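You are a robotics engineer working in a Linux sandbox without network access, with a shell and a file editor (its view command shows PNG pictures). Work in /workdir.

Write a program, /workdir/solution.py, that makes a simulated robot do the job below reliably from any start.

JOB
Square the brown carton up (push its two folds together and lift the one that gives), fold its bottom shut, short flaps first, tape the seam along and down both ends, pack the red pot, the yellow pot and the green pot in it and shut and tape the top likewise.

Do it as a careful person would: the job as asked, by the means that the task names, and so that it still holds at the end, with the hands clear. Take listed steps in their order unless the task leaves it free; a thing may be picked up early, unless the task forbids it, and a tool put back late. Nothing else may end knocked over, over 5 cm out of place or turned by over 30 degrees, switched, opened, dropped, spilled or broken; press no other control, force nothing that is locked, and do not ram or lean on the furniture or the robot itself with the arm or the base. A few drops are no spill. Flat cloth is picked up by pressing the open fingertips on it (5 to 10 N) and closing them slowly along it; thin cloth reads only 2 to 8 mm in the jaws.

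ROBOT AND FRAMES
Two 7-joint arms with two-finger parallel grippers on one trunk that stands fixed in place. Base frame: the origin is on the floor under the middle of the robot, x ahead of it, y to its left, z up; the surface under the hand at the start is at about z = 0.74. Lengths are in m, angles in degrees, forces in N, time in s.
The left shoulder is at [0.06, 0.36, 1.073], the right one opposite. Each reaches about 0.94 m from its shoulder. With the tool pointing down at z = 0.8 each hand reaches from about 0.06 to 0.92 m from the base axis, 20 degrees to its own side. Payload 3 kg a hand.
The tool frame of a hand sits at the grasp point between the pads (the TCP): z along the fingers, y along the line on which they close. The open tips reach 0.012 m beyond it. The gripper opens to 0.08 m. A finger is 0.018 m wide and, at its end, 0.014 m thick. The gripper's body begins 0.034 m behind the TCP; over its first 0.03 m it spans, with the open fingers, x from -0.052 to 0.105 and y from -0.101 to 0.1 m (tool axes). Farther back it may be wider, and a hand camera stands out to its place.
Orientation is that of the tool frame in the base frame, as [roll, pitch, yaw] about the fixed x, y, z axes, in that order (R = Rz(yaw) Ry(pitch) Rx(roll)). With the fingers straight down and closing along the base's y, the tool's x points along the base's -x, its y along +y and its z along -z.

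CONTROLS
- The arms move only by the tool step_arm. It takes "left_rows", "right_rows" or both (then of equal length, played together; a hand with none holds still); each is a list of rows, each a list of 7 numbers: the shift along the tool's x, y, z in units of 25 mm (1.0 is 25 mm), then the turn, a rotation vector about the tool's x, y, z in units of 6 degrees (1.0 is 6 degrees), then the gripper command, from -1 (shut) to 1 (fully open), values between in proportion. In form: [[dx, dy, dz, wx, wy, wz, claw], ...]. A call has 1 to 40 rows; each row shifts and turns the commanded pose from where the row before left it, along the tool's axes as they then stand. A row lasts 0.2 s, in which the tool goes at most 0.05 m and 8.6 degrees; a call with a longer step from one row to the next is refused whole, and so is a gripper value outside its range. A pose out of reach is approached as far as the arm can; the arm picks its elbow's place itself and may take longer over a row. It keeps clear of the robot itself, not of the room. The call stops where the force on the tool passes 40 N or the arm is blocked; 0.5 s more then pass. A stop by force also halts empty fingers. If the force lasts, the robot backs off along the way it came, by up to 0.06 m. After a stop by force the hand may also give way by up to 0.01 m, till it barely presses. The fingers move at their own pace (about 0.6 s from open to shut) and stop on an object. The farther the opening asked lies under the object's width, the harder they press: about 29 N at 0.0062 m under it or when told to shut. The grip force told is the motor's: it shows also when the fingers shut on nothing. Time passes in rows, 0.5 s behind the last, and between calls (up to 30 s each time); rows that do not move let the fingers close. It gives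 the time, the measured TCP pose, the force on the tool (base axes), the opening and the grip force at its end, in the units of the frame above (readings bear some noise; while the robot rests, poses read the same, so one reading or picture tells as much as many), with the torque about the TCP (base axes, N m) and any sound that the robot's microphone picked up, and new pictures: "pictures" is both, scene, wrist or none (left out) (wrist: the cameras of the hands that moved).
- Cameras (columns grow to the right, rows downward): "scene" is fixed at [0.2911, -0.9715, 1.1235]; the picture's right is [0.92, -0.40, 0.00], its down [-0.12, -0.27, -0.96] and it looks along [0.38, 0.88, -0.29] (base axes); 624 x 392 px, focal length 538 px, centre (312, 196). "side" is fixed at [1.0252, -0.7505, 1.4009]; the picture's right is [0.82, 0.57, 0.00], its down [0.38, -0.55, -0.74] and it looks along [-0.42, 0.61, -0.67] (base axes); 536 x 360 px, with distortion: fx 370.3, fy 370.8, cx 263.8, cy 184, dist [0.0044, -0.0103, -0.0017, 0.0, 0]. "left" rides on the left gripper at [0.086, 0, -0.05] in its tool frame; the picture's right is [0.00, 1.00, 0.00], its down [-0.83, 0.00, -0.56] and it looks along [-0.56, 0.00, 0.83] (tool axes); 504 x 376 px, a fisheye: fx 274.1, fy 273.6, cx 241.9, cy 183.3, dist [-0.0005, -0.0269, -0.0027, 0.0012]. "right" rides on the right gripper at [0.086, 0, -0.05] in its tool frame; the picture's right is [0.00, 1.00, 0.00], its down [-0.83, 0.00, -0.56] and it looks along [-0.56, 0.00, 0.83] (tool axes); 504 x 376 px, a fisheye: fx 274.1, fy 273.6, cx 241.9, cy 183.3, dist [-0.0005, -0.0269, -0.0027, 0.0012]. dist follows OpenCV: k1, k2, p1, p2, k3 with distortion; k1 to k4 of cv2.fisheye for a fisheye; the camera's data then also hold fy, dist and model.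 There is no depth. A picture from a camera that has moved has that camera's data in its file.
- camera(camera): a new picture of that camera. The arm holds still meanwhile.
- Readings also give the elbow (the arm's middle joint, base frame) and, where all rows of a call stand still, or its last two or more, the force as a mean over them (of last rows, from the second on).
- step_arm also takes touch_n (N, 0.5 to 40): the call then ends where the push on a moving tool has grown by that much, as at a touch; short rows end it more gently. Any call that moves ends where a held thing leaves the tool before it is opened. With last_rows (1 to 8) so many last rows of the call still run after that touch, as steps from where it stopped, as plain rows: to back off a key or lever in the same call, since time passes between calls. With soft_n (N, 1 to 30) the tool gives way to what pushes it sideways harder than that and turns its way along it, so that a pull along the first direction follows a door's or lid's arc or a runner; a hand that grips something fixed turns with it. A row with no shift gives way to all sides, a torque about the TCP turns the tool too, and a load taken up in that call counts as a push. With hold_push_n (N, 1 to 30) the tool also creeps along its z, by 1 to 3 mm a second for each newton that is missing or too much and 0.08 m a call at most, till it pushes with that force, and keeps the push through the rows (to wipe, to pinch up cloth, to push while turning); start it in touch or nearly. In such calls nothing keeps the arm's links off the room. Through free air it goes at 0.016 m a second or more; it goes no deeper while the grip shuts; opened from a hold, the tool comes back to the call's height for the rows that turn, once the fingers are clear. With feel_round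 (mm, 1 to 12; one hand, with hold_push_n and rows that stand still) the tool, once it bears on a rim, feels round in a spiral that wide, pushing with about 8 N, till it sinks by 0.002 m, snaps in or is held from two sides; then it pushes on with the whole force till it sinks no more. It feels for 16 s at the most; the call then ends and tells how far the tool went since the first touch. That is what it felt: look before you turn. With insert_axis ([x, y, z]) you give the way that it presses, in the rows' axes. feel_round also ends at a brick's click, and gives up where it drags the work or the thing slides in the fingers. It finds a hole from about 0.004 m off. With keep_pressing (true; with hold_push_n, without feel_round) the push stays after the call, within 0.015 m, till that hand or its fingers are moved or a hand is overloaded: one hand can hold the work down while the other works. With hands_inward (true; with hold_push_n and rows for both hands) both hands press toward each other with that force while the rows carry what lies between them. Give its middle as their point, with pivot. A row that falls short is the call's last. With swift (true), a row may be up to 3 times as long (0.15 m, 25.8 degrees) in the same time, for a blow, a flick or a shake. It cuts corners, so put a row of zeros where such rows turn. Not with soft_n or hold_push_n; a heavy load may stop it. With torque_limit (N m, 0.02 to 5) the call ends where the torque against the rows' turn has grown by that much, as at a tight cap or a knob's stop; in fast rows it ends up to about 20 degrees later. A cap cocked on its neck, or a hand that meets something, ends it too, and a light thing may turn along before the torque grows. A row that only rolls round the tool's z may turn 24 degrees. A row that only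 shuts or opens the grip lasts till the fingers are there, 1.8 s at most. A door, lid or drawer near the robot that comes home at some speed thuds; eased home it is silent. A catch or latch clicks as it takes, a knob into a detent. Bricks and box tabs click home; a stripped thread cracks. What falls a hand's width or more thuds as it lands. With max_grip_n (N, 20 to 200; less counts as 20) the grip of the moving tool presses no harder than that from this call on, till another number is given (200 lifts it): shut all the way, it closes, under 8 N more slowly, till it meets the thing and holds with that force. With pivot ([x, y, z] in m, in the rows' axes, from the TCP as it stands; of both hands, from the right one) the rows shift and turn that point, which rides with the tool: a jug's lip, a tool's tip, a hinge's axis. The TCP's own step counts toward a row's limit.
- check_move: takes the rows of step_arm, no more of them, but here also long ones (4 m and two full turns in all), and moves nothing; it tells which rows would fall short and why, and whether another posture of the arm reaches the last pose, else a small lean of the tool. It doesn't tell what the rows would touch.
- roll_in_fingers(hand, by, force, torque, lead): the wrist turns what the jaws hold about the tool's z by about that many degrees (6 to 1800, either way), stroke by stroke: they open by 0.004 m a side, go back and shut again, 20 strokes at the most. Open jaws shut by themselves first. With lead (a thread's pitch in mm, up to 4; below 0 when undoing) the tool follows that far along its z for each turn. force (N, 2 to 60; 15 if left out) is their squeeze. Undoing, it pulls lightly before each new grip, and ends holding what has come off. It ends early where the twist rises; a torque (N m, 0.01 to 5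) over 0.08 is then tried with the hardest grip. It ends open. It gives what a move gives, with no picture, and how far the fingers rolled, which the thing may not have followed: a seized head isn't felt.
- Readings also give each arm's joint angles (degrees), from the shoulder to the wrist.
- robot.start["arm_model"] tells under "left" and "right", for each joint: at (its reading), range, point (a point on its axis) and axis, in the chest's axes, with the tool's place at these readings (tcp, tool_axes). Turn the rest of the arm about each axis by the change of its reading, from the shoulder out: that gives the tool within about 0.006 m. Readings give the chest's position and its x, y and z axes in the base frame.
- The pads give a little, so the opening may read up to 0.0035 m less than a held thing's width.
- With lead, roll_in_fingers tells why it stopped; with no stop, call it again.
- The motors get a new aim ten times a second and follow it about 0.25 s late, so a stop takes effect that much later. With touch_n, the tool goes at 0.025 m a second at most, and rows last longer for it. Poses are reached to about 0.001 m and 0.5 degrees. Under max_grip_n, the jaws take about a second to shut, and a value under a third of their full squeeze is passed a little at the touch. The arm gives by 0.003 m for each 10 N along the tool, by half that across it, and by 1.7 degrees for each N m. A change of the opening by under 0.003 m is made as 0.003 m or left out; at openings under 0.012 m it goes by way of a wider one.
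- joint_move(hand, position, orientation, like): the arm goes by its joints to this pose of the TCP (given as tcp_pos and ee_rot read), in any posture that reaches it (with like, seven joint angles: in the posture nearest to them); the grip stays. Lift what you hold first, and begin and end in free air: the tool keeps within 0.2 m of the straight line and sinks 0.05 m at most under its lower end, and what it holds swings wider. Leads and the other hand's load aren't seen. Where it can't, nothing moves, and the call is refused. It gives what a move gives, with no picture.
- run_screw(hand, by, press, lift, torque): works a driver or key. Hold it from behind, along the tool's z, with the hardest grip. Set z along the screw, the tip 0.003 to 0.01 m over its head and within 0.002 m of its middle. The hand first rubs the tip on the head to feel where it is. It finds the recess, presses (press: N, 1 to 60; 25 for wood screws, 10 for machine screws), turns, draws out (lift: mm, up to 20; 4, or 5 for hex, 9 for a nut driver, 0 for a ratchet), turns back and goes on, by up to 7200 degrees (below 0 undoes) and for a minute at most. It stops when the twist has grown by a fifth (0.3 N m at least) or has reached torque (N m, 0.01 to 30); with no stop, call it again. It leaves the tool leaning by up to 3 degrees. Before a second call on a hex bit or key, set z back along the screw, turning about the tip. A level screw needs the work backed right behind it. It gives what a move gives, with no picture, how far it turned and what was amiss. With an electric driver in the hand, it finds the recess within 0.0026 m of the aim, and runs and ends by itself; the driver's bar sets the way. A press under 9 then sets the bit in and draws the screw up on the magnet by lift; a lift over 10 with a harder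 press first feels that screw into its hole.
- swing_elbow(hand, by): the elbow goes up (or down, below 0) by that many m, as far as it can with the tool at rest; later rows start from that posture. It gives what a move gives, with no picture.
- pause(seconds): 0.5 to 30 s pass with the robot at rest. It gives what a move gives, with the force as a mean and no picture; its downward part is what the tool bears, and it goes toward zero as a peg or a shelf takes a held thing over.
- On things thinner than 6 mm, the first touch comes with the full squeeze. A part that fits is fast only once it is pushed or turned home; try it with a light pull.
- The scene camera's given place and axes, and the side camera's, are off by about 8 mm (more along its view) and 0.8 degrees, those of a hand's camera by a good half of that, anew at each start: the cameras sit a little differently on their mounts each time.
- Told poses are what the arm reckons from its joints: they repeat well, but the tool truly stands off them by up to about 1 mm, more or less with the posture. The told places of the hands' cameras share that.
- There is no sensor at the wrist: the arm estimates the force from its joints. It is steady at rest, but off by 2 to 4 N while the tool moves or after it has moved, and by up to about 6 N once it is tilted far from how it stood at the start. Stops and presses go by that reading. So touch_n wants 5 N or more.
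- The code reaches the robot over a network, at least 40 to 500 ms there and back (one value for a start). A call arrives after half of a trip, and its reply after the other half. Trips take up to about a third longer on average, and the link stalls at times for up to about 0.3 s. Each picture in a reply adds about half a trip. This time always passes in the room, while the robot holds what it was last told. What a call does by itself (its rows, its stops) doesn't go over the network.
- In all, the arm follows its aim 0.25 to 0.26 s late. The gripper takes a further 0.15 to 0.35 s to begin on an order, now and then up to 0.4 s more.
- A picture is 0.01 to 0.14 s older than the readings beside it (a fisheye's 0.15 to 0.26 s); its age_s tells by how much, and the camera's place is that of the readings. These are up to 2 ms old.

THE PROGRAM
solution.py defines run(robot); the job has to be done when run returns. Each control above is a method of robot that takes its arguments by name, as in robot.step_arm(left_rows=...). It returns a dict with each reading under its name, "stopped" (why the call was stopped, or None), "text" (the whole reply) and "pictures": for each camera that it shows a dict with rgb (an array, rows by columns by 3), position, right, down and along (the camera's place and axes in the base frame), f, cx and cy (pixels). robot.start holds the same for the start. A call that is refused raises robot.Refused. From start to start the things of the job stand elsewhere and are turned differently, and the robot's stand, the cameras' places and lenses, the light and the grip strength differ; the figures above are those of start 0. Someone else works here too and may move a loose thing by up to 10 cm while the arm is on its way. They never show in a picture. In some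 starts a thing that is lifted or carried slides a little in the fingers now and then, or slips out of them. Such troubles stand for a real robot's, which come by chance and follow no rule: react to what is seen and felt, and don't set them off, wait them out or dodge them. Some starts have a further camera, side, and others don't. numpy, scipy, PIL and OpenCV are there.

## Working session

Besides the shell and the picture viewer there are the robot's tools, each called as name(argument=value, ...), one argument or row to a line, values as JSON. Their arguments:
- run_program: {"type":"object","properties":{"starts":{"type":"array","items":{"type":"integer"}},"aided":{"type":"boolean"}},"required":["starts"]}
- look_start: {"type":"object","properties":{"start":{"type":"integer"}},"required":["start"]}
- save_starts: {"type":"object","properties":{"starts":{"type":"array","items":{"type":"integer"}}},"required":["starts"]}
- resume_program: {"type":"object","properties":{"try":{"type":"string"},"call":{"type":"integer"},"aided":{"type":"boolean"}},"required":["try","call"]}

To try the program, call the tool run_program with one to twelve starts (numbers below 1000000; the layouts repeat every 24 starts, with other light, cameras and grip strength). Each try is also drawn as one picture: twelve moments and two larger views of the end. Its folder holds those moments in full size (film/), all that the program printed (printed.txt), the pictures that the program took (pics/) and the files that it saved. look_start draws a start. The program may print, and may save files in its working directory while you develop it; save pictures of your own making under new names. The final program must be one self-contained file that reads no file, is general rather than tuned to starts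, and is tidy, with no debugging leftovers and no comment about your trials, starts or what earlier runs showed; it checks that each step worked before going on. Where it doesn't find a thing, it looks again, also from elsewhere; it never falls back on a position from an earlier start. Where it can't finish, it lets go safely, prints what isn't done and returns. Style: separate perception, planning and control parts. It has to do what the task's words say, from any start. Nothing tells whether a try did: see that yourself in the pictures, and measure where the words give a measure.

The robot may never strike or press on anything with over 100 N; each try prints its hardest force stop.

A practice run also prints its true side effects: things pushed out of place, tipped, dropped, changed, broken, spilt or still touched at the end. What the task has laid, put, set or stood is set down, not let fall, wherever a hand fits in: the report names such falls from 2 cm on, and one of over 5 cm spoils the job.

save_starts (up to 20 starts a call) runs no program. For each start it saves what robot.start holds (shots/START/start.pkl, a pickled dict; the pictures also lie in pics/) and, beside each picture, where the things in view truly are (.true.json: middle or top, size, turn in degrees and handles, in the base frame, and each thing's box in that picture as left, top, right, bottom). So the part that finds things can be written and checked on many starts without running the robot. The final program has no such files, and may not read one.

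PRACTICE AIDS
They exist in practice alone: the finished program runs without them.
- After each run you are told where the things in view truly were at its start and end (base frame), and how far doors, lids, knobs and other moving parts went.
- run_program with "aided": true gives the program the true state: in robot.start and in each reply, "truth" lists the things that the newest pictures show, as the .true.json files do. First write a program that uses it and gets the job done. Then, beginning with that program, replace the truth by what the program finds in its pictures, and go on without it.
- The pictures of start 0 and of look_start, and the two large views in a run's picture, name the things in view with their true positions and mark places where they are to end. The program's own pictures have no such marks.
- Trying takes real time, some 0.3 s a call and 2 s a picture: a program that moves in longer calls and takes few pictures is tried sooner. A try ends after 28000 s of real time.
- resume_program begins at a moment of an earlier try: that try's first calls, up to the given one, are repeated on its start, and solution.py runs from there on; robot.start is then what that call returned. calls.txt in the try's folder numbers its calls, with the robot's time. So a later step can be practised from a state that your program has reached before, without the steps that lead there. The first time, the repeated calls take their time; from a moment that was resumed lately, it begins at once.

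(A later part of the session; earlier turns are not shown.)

View /workdir/v/s.png

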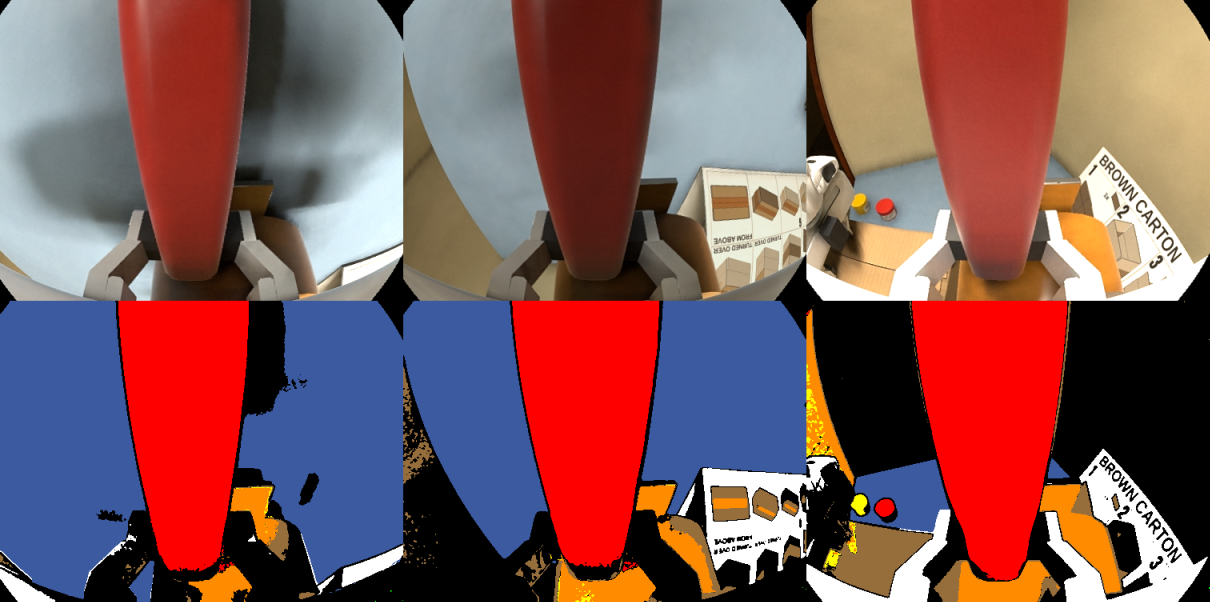

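```bash
cd /workdir && ls && wc -l src/* && cat build.sh
```

```text
__pycache__
build.sh
data
dev
mk.sh
pics
runs
shots
solution.py
src
src_062
start0
tools
v
  309 src/1_common.py
  340 src/2_perception.py
  744 src/3_planning.py
   81 src/4_control.py
  512 src/5_job.py
   10 src/6_run.py
 1996 total
#!/bin/bash
# ./build.sh dev [LAST]  -> harness build ; ./build.sh exp FILE -> harness + experiment(job) ; ./build.sh -> final
cd /workdir
if [ "$1" = dev ]; then (cat src/[1-5]_*.py dev/why.py dev/harness.py; echo "LAST = ${2:-99}") > solution.py
elif [ "$1" = exp ]; then (cat src/[1-5]_*.py dev/why.py dev/harness.py $2; echo "LAST = ${3:-99}") > solution.py
else cat src/[1-6]_*.py > solution.py; fi
python3 -m py_compile solution.py && wc -l solution.py
```

```bash
cd /workdir && cat src/1_common.py src/4_control.py
```

```text
"""Squares up a flat carton, tapes its bottom, packs three pots and tapes its top.

Parts: geometry and sizes, perception (hand cameras), planning (arms, room, places,
tool paths), control (the robot's calls) and the job that ties them together.
Lengths are in m, angles in degrees, and all places are in the base frame.
"""
import collections
import contextlib
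import copy
import functools
import itertools
import math
from dataclasses import dataclass, field, replace

import cv2
import numpy as np
from scipy.spatial.transform import Rotation

# ======================================================================================
# Geometry and sizes
# ======================================================================================

X, Y, Z = np.eye(3)
HANDS = ("left", "right")
POTS = ("red", "yellow", "green")

TABLE = 0.74                                   # height of the table top
LENGTH, WIDTH, HEIGHT = 0.22, 0.15, 0.102      # inside of the carton
CARD = 0.003                                   # thickness of its board
FLAP = 0.076                                   # from a flap's hinge to its free edge
SHORT_DROP = 0.004                             # the short flaps hinge that far under the rim
POT_RADIUS, POT_HEIGHT = 0.0275, 0.04
GUN_MIDDLE = TABLE + 0.029                     # height of the lying gun's middle plane
ROLL, ROLLER = (0.129, 0.027), (0.234, -0.032)  # ahead and left of the handle's middle
GUN_GRIP = 0.063                               # the grip, as near the heavy roll as fingers fit


class Failure(Exception):
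    """A step did not work."""


class Touch(Failure):
    """A careful move ended at a touch."""


class Refusal(Failure):
    """The robot would not make a move."""


def vec(*values):
    return np.array(values, float)


def unit(v):
    return np.asarray(v, float) / np.linalg.norm(v)


def sind(angle):
    return math.sin(math.radians(angle))


def cosd(angle):
    return math.cos(math.radians(angle))


def wrap(angle, period=360.0):
    return (angle + period / 2) % period - period / 2


def heading(yaw):
    """The level unit vector with that yaw."""
    return vec(cosd(yaw), sind(yaw), 0)


def yaw_of(v):
    return math.degrees(math.atan2(v[1], v[0]))


def at_height(point, z):
    return vec(point[0], point[1], z)


def apart(p, q):
    """The distance of two points as seen from above."""
    return math.hypot(p[0] - q[0], p[1] - q[1])


def turn(axis, angle):
    return Rotation.from_rotvec(unit(axis) * angle, degrees=True).as_matrix()


def rotvec(matrix):
    return Rotation.from_matrix(matrix).as_rotvec()


def euler(axes):
    """Roll, pitch and yaw of these axes."""
    yaw = yaw_of(axes[:, 0]) if apart(axes[:, 0], Z) > 1e-6 else 0.0
    rest = turn(Z, -yaw) @ axes
    return [math.degrees(math.atan2(-rest[1, 2], rest[1, 1])), math.degrees(math.atan2(-rest[2, 0], rest[0, 0])), yaw]


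def frame(z, x):
    """Axes (as columns) with that z and an x as near as can be to the given one."""
    z = unit(z)
    x = unit(x - z * np.dot(x, z))
    return np.column_stack([x, np.cross(z, x), z])


def leaning(toward, lean):
    """Tool axes with the camera on the side `toward` and the wrist leaning to that side."""
    return frame(-Z * cosd(lean) - toward * sind(lean), toward)


@dataclass
class Thing:
    """Something that lies or stands on the table."""
    x: float
    y: float
    yaw: float = 0.0

    @property
    def ahead(self):
        return heading(self.yaw)

    @property
    def left(self):
        return heading(self.yaw + 90)

    def point(self, ahead=0.0, left=0.0, z=TABLE):
        return vec(self.x, self.y, z) + ahead * self.ahead + left * self.left


@dataclass
class Tube(Thing):
    """The carton on its side: the middle of the wall beneath, with the right fold ahead."""
    skew: float = 2.3                          # 0 is flat and 90 square

    def solids(self):
        slant = WIDTH / 2 * (self.ahead * cosd(self.skew) + Z * sind(self.skew))
        return carton_solids(self.point(z=TABLE + CARD) + slant, self.ahead, Z, self.left,
                             self.skew, [0] * 4, [0] * 4)

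    def freedom(self):
        """The values that a fit may change, and by how much."""
        return vec(self.x, self.y, self.yaw, self.skew), vec(0.02, 0.02, 8, min(self.skew / 3, 10))

    def changed(self, values):
        return Tube(*values)


@dataclass
class Box(Thing):
    """The carton standing, with its seam ahead. Flap angles count inward from upright."""
    skew: float = 90.0
    closed_below: bool = False
    long_flaps: tuple = (0.0, 0.0)             # right, left
    short_flaps: tuple = (0.0, 0.0)            # far, near

    @property
    def rim(self):
        return TABLE + HEIGHT + (0.001 if self.closed_below else FLAP - 0.001)

    def solids(self):
        upper = [self.long_flaps[0], self.short_flaps[0], self.long_flaps[1], self.short_flaps[1]]
        solids = carton_solids(self.point(z=self.rim - HEIGHT / 2), self.ahead, self.left, Z,
                               self.skew, upper, [0] * 4)
        if not self.closed_below:
            return solids
        floor = Solid.block(self.point(-LENGTH / 2, -WIDTH / 2), LENGTH * self.ahead, WIDTH * self.left, CARD * Z)
        return [solid for i, solid in enumerate(solids) if i % 3 < 2] + [floor]

    def freedom(self):
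        """The values that a fit may change, and by how much."""
        values = vec(self.x, self.y, self.yaw, self.skew, *self.long_flaps, *self.short_flaps)
        return values, vec(0.02, 0.02, 8, 0.2 if self.closed_below else 8, 10, 10, 10, 10)

    def changed(self, values):
        return Box(*values[:4], self.closed_below, tuple(values[4:6]), tuple(values[6:]))


@dataclass
class Room:
    """The table's near edge, the walls at its sides and the leaflet that stands on it."""
    edge: float
    left: float
    right: float
    leaflet: Thing = None

    def region(self, margin):
        """The ranges of x and y in which things are looked for."""
        return (self.edge + margin, self.edge + 0.55), (self.right + margin, self.left - margin)

    def holds(self, points):
        """Whether the points lie over the table."""
        (near, far), (right, left) = self.region(0.01)
        x, y = points[..., 0], points[..., 1]
        return (x > near) & (x < far) & (y > right) & (y < left)


@dataclass
class Scene:
    """What is known of the room and of the loose things in it."""
    room: Room
    carton: Thing = None
    gun: Thing = None
    pots: dict = field(default_factory=dict)

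    def solids(self):
        pots = [solid for pot in self.pots.values() for solid in pot_solids(pot)]
        return self.carton.solids() + lying_gun_solids(self.gun) + pots


class Solid:
    """A convex prism: a ring of corners, swept along a vector."""

    def __init__(self, ring, sweep):
        self.corners = np.vstack([ring, ring + sweep])

    @classmethod
    def block(cls, corner, a, b, c):
        return cls(corner + np.array([0 * a, a, a + b, b]), c)

    @classmethod
    def cylinder(cls, foot, radius, height, axes=np.eye(3), sides=24):
        angles = np.arange(sides) * 2 * np.pi / sides
        ring = np.outer(np.cos(angles), axes[:, 0]) + np.outer(np.sin(angles), axes[:, 1])
        return cls(foot + radius * (1 + 3.3 / sides ** 2) * ring, height * axes[:, 2])

    def faces(self):
        """Outward normals and offsets: the sides, then the two ends."""
        k = len(self.corners) // 2
        ring = self.corners[:k]
        sides = np.roll(ring, -1, axis=0) - ring
        end = np.cross(sides[0], sides[1])
        normals = np.vstack([np.cross(sides, self.corners[k] - ring[0]), end, end])
        points = np.vstack([ring, ring[0], self.corners[k]])
        outward = np.sign(np.sum(normals * (points - self.corners.mean(axis=0)), axis=1))
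        normals *= (outward / np.linalg.norm(normals, axis=1))[:, None]
        return normals, np.sum(normals * points, axis=1)

    def outline(self, eye):
        """The edges, as pairs of corner numbers, that bound the solid as seen from there."""
        normals, offsets = self.faces()
        seen = normals @ eye > offsets
        k = len(self.corners) // 2
        i = np.arange(k)
        j = (i + 1) % k
        return np.vstack([np.c_[i, j][seen[i] != seen[k]],
                          np.c_[i + k, j + k][seen[i] != seen[k + 1]],
                          np.c_[j, j + k][seen[i] != seen[j]]])

    def range(self, eye, rays):
        """How far each ray goes till it meets the solid (infinite where it misses)."""
        normals, offsets = self.faces()
        rate = rays @ normals.T
        steps = (offsets - normals @ eye) / np.where(rate == 0, 1e-12, rate)
        enter = np.where(rate < 0, steps, 0).max(axis=-1)
        leave = np.where(rate >= 0, steps, np.inf).min(axis=-1)
        return np.where(enter < leave, enter, np.inf)


def carton_solids(middle, along, across, up, skew, upper, lower):
    """Walls and flaps; `upper` and `lower` hold four flap angles each, going round."""
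    slant = WIDTH * (along * cosd(skew) + across * sind(skew))
    first = middle - (LENGTH * along + slant) / 2
    corners = [first, first + LENGTH * along, first + LENGTH * along + slant, first + slant]
    hand = np.dot(np.cross(along, across), up)
    solids = []
    for i, start in enumerate(corners):
        side = corners[(i + 1) % 4] - start
        way = unit(side)
        out = hand * np.cross(way, up)
        solids.append(Solid.block(start - HEIGHT / 2 * up - 0.001 * way, side + 0.002 * way,
                                  HEIGHT * up, CARD * out))
        hinge = HEIGHT / 2 - SHORT_DROP * (i % 2)
        for end, angle in ((up, upper[i]), (-up, lower[i])):
            solids.append(Solid.block(
                start + 0.0027 * way + hinge * end, side - 0.0054 * way,
                FLAP * (end * cosd(angle) - out * sind(angle)),
                CARD * (out * cosd(angle) + end * sind(angle))))
    return solids


def pot_solids(pot, foot=TABLE):
    return [Solid.cylinder(pot.point(z=foot), POT_RADIUS - 0.0012, POT_HEIGHT - 0.01),
            Solid.cylinder(pot.point(z=foot + POT_HEIGHT - 0.01), POT_RADIUS, 0.01)]


def gun_solids(middle, axes):
    """Handle, roll and roller; the axes point ahead, to the roll's side and across."""
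    def place(*offsets):
        return middle + axes @ vec(*offsets)
    half = [(0.0065, -0.017), (0.0105, -0.013), (0.0105, 0.013), (0.0065, 0.017)]
    ring = [place(-0.058, sign * a, sign * b) for sign in (1, -1) for a, b in half]
    return [Solid(np.array(ring), 0.118 * axes[:, 0]),
            Solid.cylinder(place(*ROLL, -0.0255), 0.0528, 0.051, axes),
            Solid.cylinder(place(*ROLLER, -0.027), 0.012, 0.054, axes, sides=12)]


def lying_gun_solids(gun):
    return gun_solids(gun.point(z=GUN_MIDDLE), turn(Z, gun.yaw))


def leaflet_solids(leaflet):
    """The tent behind the middle of its front foot; ahead points away from the robot."""
    ring = np.array([leaflet.point(0, -0.21), leaflet.point(0.193, -0.21),
                     leaflet.point(0.0965, -0.21, TABLE + 0.265)])
    return [Solid(ring, 0.42 * leaflet.left)]


# ======================================================================================
# Control
# ======================================================================================

class Body:
    """Sends poses to the robot. Its rows act on the commanded pose, so that is kept here."""

    def __init__(self, robot):
        self.robot = robot
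        self.readings = dict(robot.start)
        self.sounds = ""                # all that was heard since this was last emptied
        self.aim = {hand: self.pose(hand, self.opening(hand)) for hand in HANDS}

    def pose(self, hand, opening):
        axes = Rotation.from_euler("xyz", self.readings[hand + "_ee_rot"], degrees=True).as_matrix()
        return Pose(vec(*self.readings[hand + "_tcp_pos"]), axes, opening)

    def opening(self, hand):
        return self.readings[hand + "_opening"]

    def postures(self):
        return {hand: vec(*self.readings[hand + "_joint angles"]) for hand in HANDS}

    def lag(self, hand, offset=np.zeros(3)):
        """By how much a point that rides with the tool is held back from its aim."""
        aim, real = self.aim[hand], self.pose(hand, 0)
        return aim.point - real.point + (aim.axes - real.axes) @ offset

    def call(self, name, **arguments):
        try:
            reply = getattr(self.robot, name)(**arguments)
        except self.robot.Refused as refusal:
            raise Refusal(f"the robot refused a move: {refusal}") from None
        self.readings.update(reply)
        self.sounds += str(reply.get("heard", ""))
        trouble = reply.get("stopped") or next((key for key in reply if "out of reach" in key), None)
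        if trouble:
            self.aim = {hand: self.pose(hand, self.aim[hand].opening) for hand in HANDS}
            raise (Touch if "as much as was asked" in trouble else Failure)(f"a move was cut short: {trouble}")
        return reply

    def row(self, start, goal):
        shift = start.axes.T @ (goal.point - start.point) / 0.025
        twist = np.degrees(rotvec(start.axes.T @ goal.axes)) / 6
        return [*map(float, shift), *map(float, twist), float(np.clip(goal.opening / 0.04 - 1, -1, 1))]

    def move(self, ways, step=0.03, turn_step=8.0, rest=1, **options):
        """Follows the ways by so many metres and degrees a row, then rests for some rows."""
        paths = subdivide(self.aim, ways, step, turn_step)
        paths = {hand: [self.aim[hand], *path, *path[-1:] * rest] for hand, path in paths.items()}
        for first in range(0, len(next(iter(paths.values()))) - 1, 40):
            parts = {hand: path[first:first + 41] for hand, path in paths.items()}
            self.aim.update({hand: part[-1] for hand, part in parts.items()})
            self.call("step_arm", **{hand + "_rows": [self.row(*pair) for pair in zip(part, part[1:])]
                                     for hand, part in parts.items()}, **options)

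    def creep(self, ways):
        """Follows ways that should be free; a touch ends the move."""
        self.move(ways, 0.01, touch_n=10)

    def settle(self, ways):
        """Lowers what is held along the ways, or till it touches down."""
        with contextlib.suppress(Touch):
            self.move(ways, 0.004, touch_n=7)

    def grip(self, hand, opening):
        self.move({hand: [shifted(self.aim[hand], 0, opening)]}, rest=4)

    def swing(self, hand, pose, posture):
        """Goes to the pose by the joints; the grip stays."""
        before, self.aim[hand] = self.aim[hand], pose
        try:
            self.call("joint_move", hand=hand, position=pose.point.tolist(), orientation=euler(pose.axes), like=posture.tolist())
        except Refusal:
            self.aim[hand] = before
            raise

    def picture(self, hand):
        return self.call("camera", camera=hand)["pictures"][hand]
```

```bash
cd /workdir && cat src/2_perception.py
```

```text
# ======================================================================================
# Perception
# ======================================================================================

def colour_masks(rgb):
    """The picture in units of the table's colour, and a mask for each colour of the job."""
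    smooth = cv2.GaussianBlur(rgb.astype(np.float32), (0, 0), 0.8) + 2
    blueness = np.log(smooth[..., 2] / smooth[..., 0])
    lit = smooth[..., 1] > 50
    table = np.median(smooth[lit & (blueness > np.percentile(blueness[lit], 95) - 0.08)], axis=0)
    light = np.log(smooth / table)
    red, blue, level = light[..., 0] - light[..., 1], light[..., 2] - light[..., 1], light[..., 1]
    masks = {
        "table": (np.abs(red) < 0.06) & (np.abs(blue) < 0.09) & (red - blue < 0.11) & (level > -1.2),
        "card": (red > 0.26) & (red < 0.5) & (blue < -0.34) & (blue > -0.68) & (level > -1.5),
        "red": (red > 0.55) & (blue > -0.65) & (red > -1.8 * blue),
        "yellow": (red > 0.05) & (red < 0.47) & (blue < -0.7),
        "green": (red < -0.17) & (blue < -0.25),
        "orange": (red > 0.47) & (blue < -0.6) & (red < -1.3 * blue),
        "white": (red > 0.03) & (red < 0.18) & (blue > -0.22) & (red - blue > 0.08) & (level > 0.05),
    }
    return rgb.astype(np.float32) / table, masks


class View:
    """A fisheye picture. `mount` is its camera's shared, learnt error of place and aim."""

    def __init__(self, picture, mount):
        self.image, self.masks = colour_masks(picture["rgb"])
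        self.mount = mount
        self.told_eye = np.array(picture["position"], float)
        told = np.array([picture["right"], picture["down"], picture["along"]], float)
        self.told_axes = Rotation.from_matrix(told).as_matrix()
        self.focal = vec(picture["f"], picture.get("fy", picture["f"]))
        self.centre = vec(picture["cx"], picture["cy"])
        self.lens = np.r_[np.asarray(picture["dist"], float)[::-1], 1.0]

    @property
    def eye(self):
        return self.told_eye + self.mount[:3] @ self.told_axes

    @property
    def axes(self):
        return Rotation.from_rotvec(self.mount[3:]).as_matrix() @ self.told_axes

    def project(self, points):
        local = (points - self.eye) @ self.axes.T
        radius = np.hypot(local[..., 0], local[..., 1]) + 1e-12
        angle = np.minimum(np.arctan2(radius, local[..., 2]), 1.6)
        bent = angle * np.polyval(self.lens, angle ** 2)
        return local[..., :2] * (bent / radius)[..., None] * self.focal + self.centre

    def rays(self, pixels):
        flat = (np.asarray(pixels, float) - self.centre) / self.focal
        bent = np.hypot(flat[..., 0], flat[..., 1]) + 1e-12
        angle = bent = np.minimum(bent, 1.3)
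        for _ in range(8):
            angle = bent / np.polyval(self.lens, angle ** 2)
        sideways = flat / (np.linalg.norm(flat, axis=-1, keepdims=True) + 1e-12) * np.sin(angle)[..., None]
        return np.concatenate([sideways, np.cos(angle)[..., None]], axis=-1) @ self.axes

    def on_level(self, pixels, z):
        rays = self.rays(pixels)
        return self.eye + rays * ((z - self.eye[2]) / np.minimum(rays[..., 2], -1e-3))[..., None]

    def sample(self, image, pixels):
        """Values between the pixels; zero outside the picture."""
        grid = np.atleast_3d(np.moveaxis(pixels, -1, 0)).astype(np.float32)
        values = cv2.remap(image.astype(np.float32), grid[0], grid[1], cv2.INTER_LINEAR)
        return values.reshape(pixels.shape[:-1] + image.shape[2:])

    def shows(self, colour, points):
        """Whether the picture has that colour where these points are."""
        return self.sample(self.masks[colour], self.project(points)) > 0.5

    def without(self, solids):
        """The view with no colours where these solids are."""
        hidden = np.zeros(self.image.shape[:2], np.uint8)
        for solid in solids:
            cv2.fillConvexPoly(hidden, cv2.convexHull(self.project(solid.corners).astype(np.int32)), 1)
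        shown = cv2.dilate(hidden, np.ones((7, 7))) == 0
        view = copy.copy(self)
        view.masks = {colour: mask & shown for colour, mask in self.masks.items()}
        return view


def covered(solids, eye, rays):
    return np.min([solid.range(eye, rays) for solid in solids], axis=0) < np.inf


def outline_samples(view, solids):
    """Points on the solids' common outline: weights of their corners, pixels and normals."""
    corners = np.vstack([solid.corners for solid in solids])
    weights, middles, ways, first = [], [], [], 0
    for solid in solids:
        for i, j in solid.outline(view.eye) + first:
            count = int(np.clip(np.linalg.norm(np.diff(view.project(corners[[i, j]]), axis=0)) / 5, 1, 40))
            share = (np.arange(count) + 0.5) / count
            block = np.zeros((count, len(corners)))
            block[:, i], block[:, j] = 1 - share, share
            weights.append(block)
            middles += [solid.corners.mean(axis=0)] * count
            ways += [unit(corners[j] - corners[i])] * count
        first += len(solid.corners)
    weights = np.vstack(weights)
    points = weights @ corners
    pixels = view.project(points)
    tangents = view.project(points + 1e-4 * np.array(ways)) - pixels
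    normals = tangents[:, ::-1] * (1, -1) / (np.linalg.norm(tangents, axis=1, keepdims=True) + 1e-12)
    inward = view.project(points + 1e-3 * (np.array(middles) - points)) - pixels
    normals *= -np.sign(np.sum(normals * inward, axis=1))[:, None]
    inside = np.all((pixels > 3) & (pixels < np.array(view.image.shape[1::-1]) - 4), axis=1)
    keep = inside & ~covered(solids, view.eye, view.rays(pixels + 0.3 * normals))
    return weights[keep], pixels[keep], normals[keep]


def find_edges(view, pixels, normals, reach):
    """For each outline point, how far along its normal the table begins, if it does."""
    offsets = np.arange(-reach - 4, reach + 5)
    line = pixels[:, None] + offsets[:, None] * normals[:, None]
    colours = view.sample(view.image, line)
    table = view.sample(view.masks["table"], line)
    slope = np.zeros(table.shape)
    slope[:, 1:-1] = np.linalg.norm(colours[:, 2:] - colours[:, :-2], axis=2)
    k = np.arange(4, len(offsets) - 4)
    fits = (table[:, k + 3] + table[:, k + 4] > 0.9) & (table[:, k - 1] + table[:, k - 2] < 0.8)
    peak = (slope[:, k] >= slope[:, k - 1]) & (slope[:, k] >= slope[:, k + 1]) & (slope[:, k] > 0.12)
    score = fits * peak * np.sqrt(slope[:, k]) / (1 + (offsets[k] / reach) ** 2)
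    best, rows = k[score.argmax(axis=1)], np.arange(len(pixels))
    before, top, after = (slope[rows, best + step] for step in (-1, 0, 1))
    return offsets[best] + 0.5 * (after - before) / (2 * top - before - after + 1e-9), score.max(axis=1) > 0


def fit_outline(build, start, slack, views, reaches=(16, 8, 4, 3, 3), mounts=()):
    """Adjusts a model's values till its outline lies on the edges seen against the table.

    `build` makes the solids from the values and `slack` says how far each may be off.
    The cameras' `mounts` are adjusted along with them. Gives the values and the share
    of the outline's edges that agree.
    """
    count = len(start)
    prior = np.concatenate([start] + [np.zeros(6) for _ in mounts])
    slack = np.concatenate([slack] + [np.repeat([0.004, 0.008], 3) for _ in mounts])
    values = np.concatenate([start, *mounts])

    def model(trial):
        for i, mount in enumerate(mounts):
            mount[:] = trial[count + 6 * i:count + 6 * i + 6]
        return build(trial[:count])

    def misses(trial, matches):
        corners = np.vstack([solid.corners for solid in model(trial)])
        return np.concatenate([np.sum((view.project(weights @ corners) - found) * normals, axis=1)
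                               for view, weights, found, normals in matches])

    agreement = 0.0
    for reach in reaches:
        solids, matches = model(values), []
        for view in views:
            weights, pixels, normals = outline_samples(view, solids)
            if len(pixels):
                shift, seen = find_edges(view, pixels, normals, reach)
                matches.append((view, weights[seen], (pixels + shift[:, None] * normals)[seen], normals[seen]))
        if sum(len(match[1]) for match in matches) < 8:
            return values[:count], 0.0
        error = misses(values, matches)
        slopes = np.column_stack([(misses(values + 0.001 * step, matches) - error) / 0.001
                                  for step in np.diag(slack)])
        change = np.zeros(len(values))
        for _ in range(8):
            trust = 1 / (1 + ((error + slopes @ change) / (0.2 * reach)) ** 2)
            change = -np.linalg.solve(slopes.T @ (slopes * trust[:, None]) + 4 * np.eye(len(values)),
                                      slopes.T @ (trust * error) + 4 * (values - prior) / slack)
        values = values + change * slack
        agreement = np.mean(np.abs(error + slopes @ change) < 1.5)
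    model(values)
    return values[:count], agreement


def overlap(views, solids, colours, room):
    """How well the solids cover what has these colours, and nothing of the bare table (0 to 1)."""
    right = wrong = 0
    for view in views:
        pixels = np.stack(np.meshgrid(*(np.arange(0, n, 3) for n in view.image.shape[1::-1])), axis=-1)
        inside = covered(solids, view.eye, view.rays(pixels))
        around = cv2.dilate(inside.astype(np.uint8), np.ones((11, 11))).astype(bool) & ~inside
        around &= room.holds(view.on_level(pixels, TABLE))
        coloured = np.any([view.masks[colour][::3, ::3] for colour in colours], axis=0)
        right += np.sum(inside & coloured)
        wrong += np.sum(inside & view.masks["table"][::3, ::3]) + np.sum(around & coloured)
    return right / (right + wrong + 15)


def search(views, marks, region, step, yaws):
    """The pose in the region at which marked points of a thing best show their colours."""
    xs, ys = (np.arange(low, high + step / 2, step) for low, high in region)
    places = np.stack(np.meshgrid(xs, ys, [0.0], indexing="ij"), axis=-1).reshape(-1, 1, 3)
    scores = np.zeros((len(yaws), len(places)))
    for view in views:
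        for colour, points, weight in marks:
            votes = view.masks[colour].astype(np.float32)
            if colour != "table" and weight > 0:
                votes -= view.masks["table"]
            for i, yaw in enumerate(yaws):
                scores[i] += weight * view.sample(votes, view.project(places + points @ turn(Z, yaw).T)).mean(axis=1)
    i, j = np.unravel_index(scores.argmax(), scores.shape)
    return Thing(*places[j, 0, :2], yaws[i])


def circle(x, y, z, radius, count=8):
    angles = np.arange(count) * 2 * np.pi / count
    return np.c_[x + radius * np.cos(angles), y + radius * np.sin(angles), np.full(count, z)]


def pose_of(thing):
    return vec(thing.x, thing.y, thing.yaw)


def find_room(views):
    """The table's near edge and its sides, and the leaflet."""
    xs, ys = np.arange(0.2, 1.0, 0.005), np.arange(-1.2, 0.9, 0.005)
    grid = np.stack(np.meshgrid(xs, ys, [TABLE], indexing="ij"), axis=-1)[:, :, 0]
    table = np.any([view.shows("table", grid) for view in views], axis=0).astype(np.uint8)
    table = cv2.morphologyEx(table, cv2.MORPH_OPEN, np.ones((7, 7))).astype(bool)
    if table.sum() < 4000:
        raise Failure("the table is not in view")
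    edge = np.percentile(xs[table.argmax(axis=0)][table.any(axis=0)], 30)
    strip = table[(xs > edge + 0.03) & (xs < edge + 0.25)]
    room = Room(edge + 0.005, np.median(ys[::-1][strip[:, ::-1].argmax(axis=1)]), np.median(ys[strip.argmax(axis=1)]))

    across = np.linspace(-0.2, 0.2, 11)
    face = np.array([(0.364 * up, side, TABLE + up) for up in (0.008, 0.03, 0.1) for side in across])
    before = np.array([(-0.012, side, TABLE) for side in across])
    beside = np.array([(ahead, side, TABLE) for ahead in (0, 0.03) for side in (-0.23, 0.23)])
    marks = [("white", face, 2), ("white", before, -1), ("table", beside, 1)]
    guess = search(views, marks, ((edge + 0.2, edge + 0.65), (room.right, room.left)), 0.015, np.arange(-24, 25, 6))
    values, _ = fit_outline(lambda v: leaflet_solids(Thing(*v)), pose_of(guess), vec(0.02, 0.03, 5), views, (8, 4, 3))
    if overlap(views, leaflet_solids(Thing(*values)), ["white"], room) > 0.5:
        room.leaflet = Thing(*values)
    return room


def find_pot(views, colour, scene):
    """The pot of that colour, if it stands on the table."""
    top = TABLE + POT_HEIGHT
    marks = [(colour, circle(0, 0, top, 0.021), 1), (colour, circle(0, 0, top, 0.04), -1),
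             ("table", circle(0, 0, top, 0.04), 0.3), ("orange", circle(0, 0, top, 0.045), -1)]
    views = [view.without(lying_gun_solids(scene.gun)) for view in views] if scene.gun else views
    guess = search(views, marks, scene.room.region(0.02), 0.007, [0])
    values, agreement = fit_outline(lambda v: pot_solids(Thing(*v)), pose_of(guess)[:2], vec(0.01, 0.01), views, (10, 5, 3, 3))
    pot = Thing(*values)
    return pot if agreement > 0.6 and overlap(views, pot_solids(pot), [colour], scene.room) > 0.55 else None


def find_gun(views, room):
    """The tape gun, if it lies on the table."""
    top = GUN_MIDDLE + 0.0255
    handle = np.array([(ahead, 0, GUN_MIDDLE + 0.012) for ahead in np.linspace(-0.05, 0.05, 5)])
    hub = vec(*ROLL, 0)
    roll = search(views, [("orange", circle(0, 0, top, 0.044), 1), ("red", circle(0, 0, top, 0.022), 1)],
                  room.region(0.03), 0.008, [0])
    middle = search(views, [("red", handle - hub, 1)], ((roll.x, roll.x), (roll.y, roll.y)), 1, np.arange(-180, 180, 2))
    start = vec(*middle.point(-hub[0], -hub[1])[:2], middle.yaw)
    values, agreement = fit_outline(lambda v: lying_gun_solids(Thing(*v)), start, vec(0.01, 0.01, 4), views, (10, 5, 3, 3))
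    gun = Thing(*values)
    return gun if agreement > 0.55 and overlap(views, lying_gun_solids(gun), ["red", "orange"], room) > 0.75 else None


def find_carton(views, guesses, room, spread=0.14, turns=30, least=0.85):
    """The carton in the best fitting of the guessed shapes, at the guessed place or near it."""
    def searched(guess):
        shares = np.random.default_rng(0).uniform(0.03, 0.97, (10, 3))
        inner = np.vstack([s.corners[0] + shares @ (s.corners[[1, 3, 4]] - s.corners[0]) for s in guess.solids()])
        place = search(views, [("card", (inner - guess.point(z=0)) @ turn(Z, guess.yaw), 1)],
                       [(c - spread, c + spread) for c in (guess.x, guess.y)],
                       0.014, guess.yaw + np.arange(-turns, turns + 1, 7.5))
        return replace(guess, x=place.x, y=place.y, yaw=place.yaw)

    best, best_worth = None, 0.0
    for start in itertools.chain(guesses, map(searched, guesses)):
        values, agreement = fit_outline(lambda v: start.changed(v).solids(), *start.freedom(), views, (20, 12, 6, 4, 3, 3))
        found = start.changed(values)
        quality = overlap(views, found.solids(), ["card", "orange"], room)
        if quality > least and agreement > least - 0.45 and quality + 0.2 * agreement > best_worth:
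            best, best_worth = found, quality + 0.2 * agreement
        if best_worth > 1.12:
            break
    return best


def calibrate(views, scene, mounts):
    """Learns the cameras' mounts from all that lies on the table, and sharpens its places."""
    colours = list(scene.pots)

    def things(v):
        pots = {colour: Thing(*v[6 + 2 * i:8 + 2 * i]) for i, colour in enumerate(colours)}
        return replace(scene, carton=Tube(*v[:3]), gun=Thing(*v[3:6]), pots=pots)

    start = np.concatenate([pose_of(scene.carton), pose_of(scene.gun)]
                           + [pose_of(scene.pots[colour])[:2] for colour in colours])
    slack = vec(*[0.02, 0.02, 5] * 2, *[0.02, 0.02] * len(colours))
    values, agreement = fit_outline(lambda v: things(v).solids(), start, slack, views, (16, 10, 6, 4, 3, 3), mounts)
    return things(values), agreement


def handle_width(view):
    """How wide the held gun's handle looks, in pixels: it changes much if the gun tilts in the fingers."""
    return np.median(view.masks["red"][60:180].sum(axis=1))


def taped(views, box, points, normal):
    """The share of these points on the box at which a view shows a band that is more orange than the card."""
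    across = np.linspace(-0.008, 0.008, 9)[:, None] * box.left
    seen = np.zeros(len(points), bool)
    for view in views:
        if unit(view.eye - points.mean(axis=0)) @ normal > 0.25:
            patches = [view.sample(view.image, view.project(points[:, None] + side * box.left + across)).mean(axis=1)
                       for side in (0, -0.05, 0.05)]
            middle, *sides = (np.log((patch[:, 0] + 0.01) / (patch[:, 1] + 0.01)) for patch in patches)
            seen |= middle > np.maximum(*sides) + 0.055
    return seen.mean()


def seam_is_taped(views, box):
    points = np.array([box.point(along, z=box.rim + CARD) for along in np.linspace(-0.095, 0.095, 12)])
    return min(box.long_flaps) > 78 and taped(views, box, points, Z) > 0.9


def end_is_taped(views, box, side):
    points = np.array([box.point(side * (LENGTH / 2 + CARD), z=box.rim - down) for down in (0.018, 0.026, 0.034)])
    return taped(views, box, points, side * box.ahead) > 0.9


def pot_in_box(views, colour, box):
    """Whether the views show that colour inside the box."""
    inside = np.array([box.point(along, left, TABLE + POT_HEIGHT) for along in np.linspace(-0.1, 0.1, 41)
                       for left in np.linspace(-0.07, 0.07, 29)])
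    return any(view.shows(colour, inside).sum() > 25 for view in views)
```

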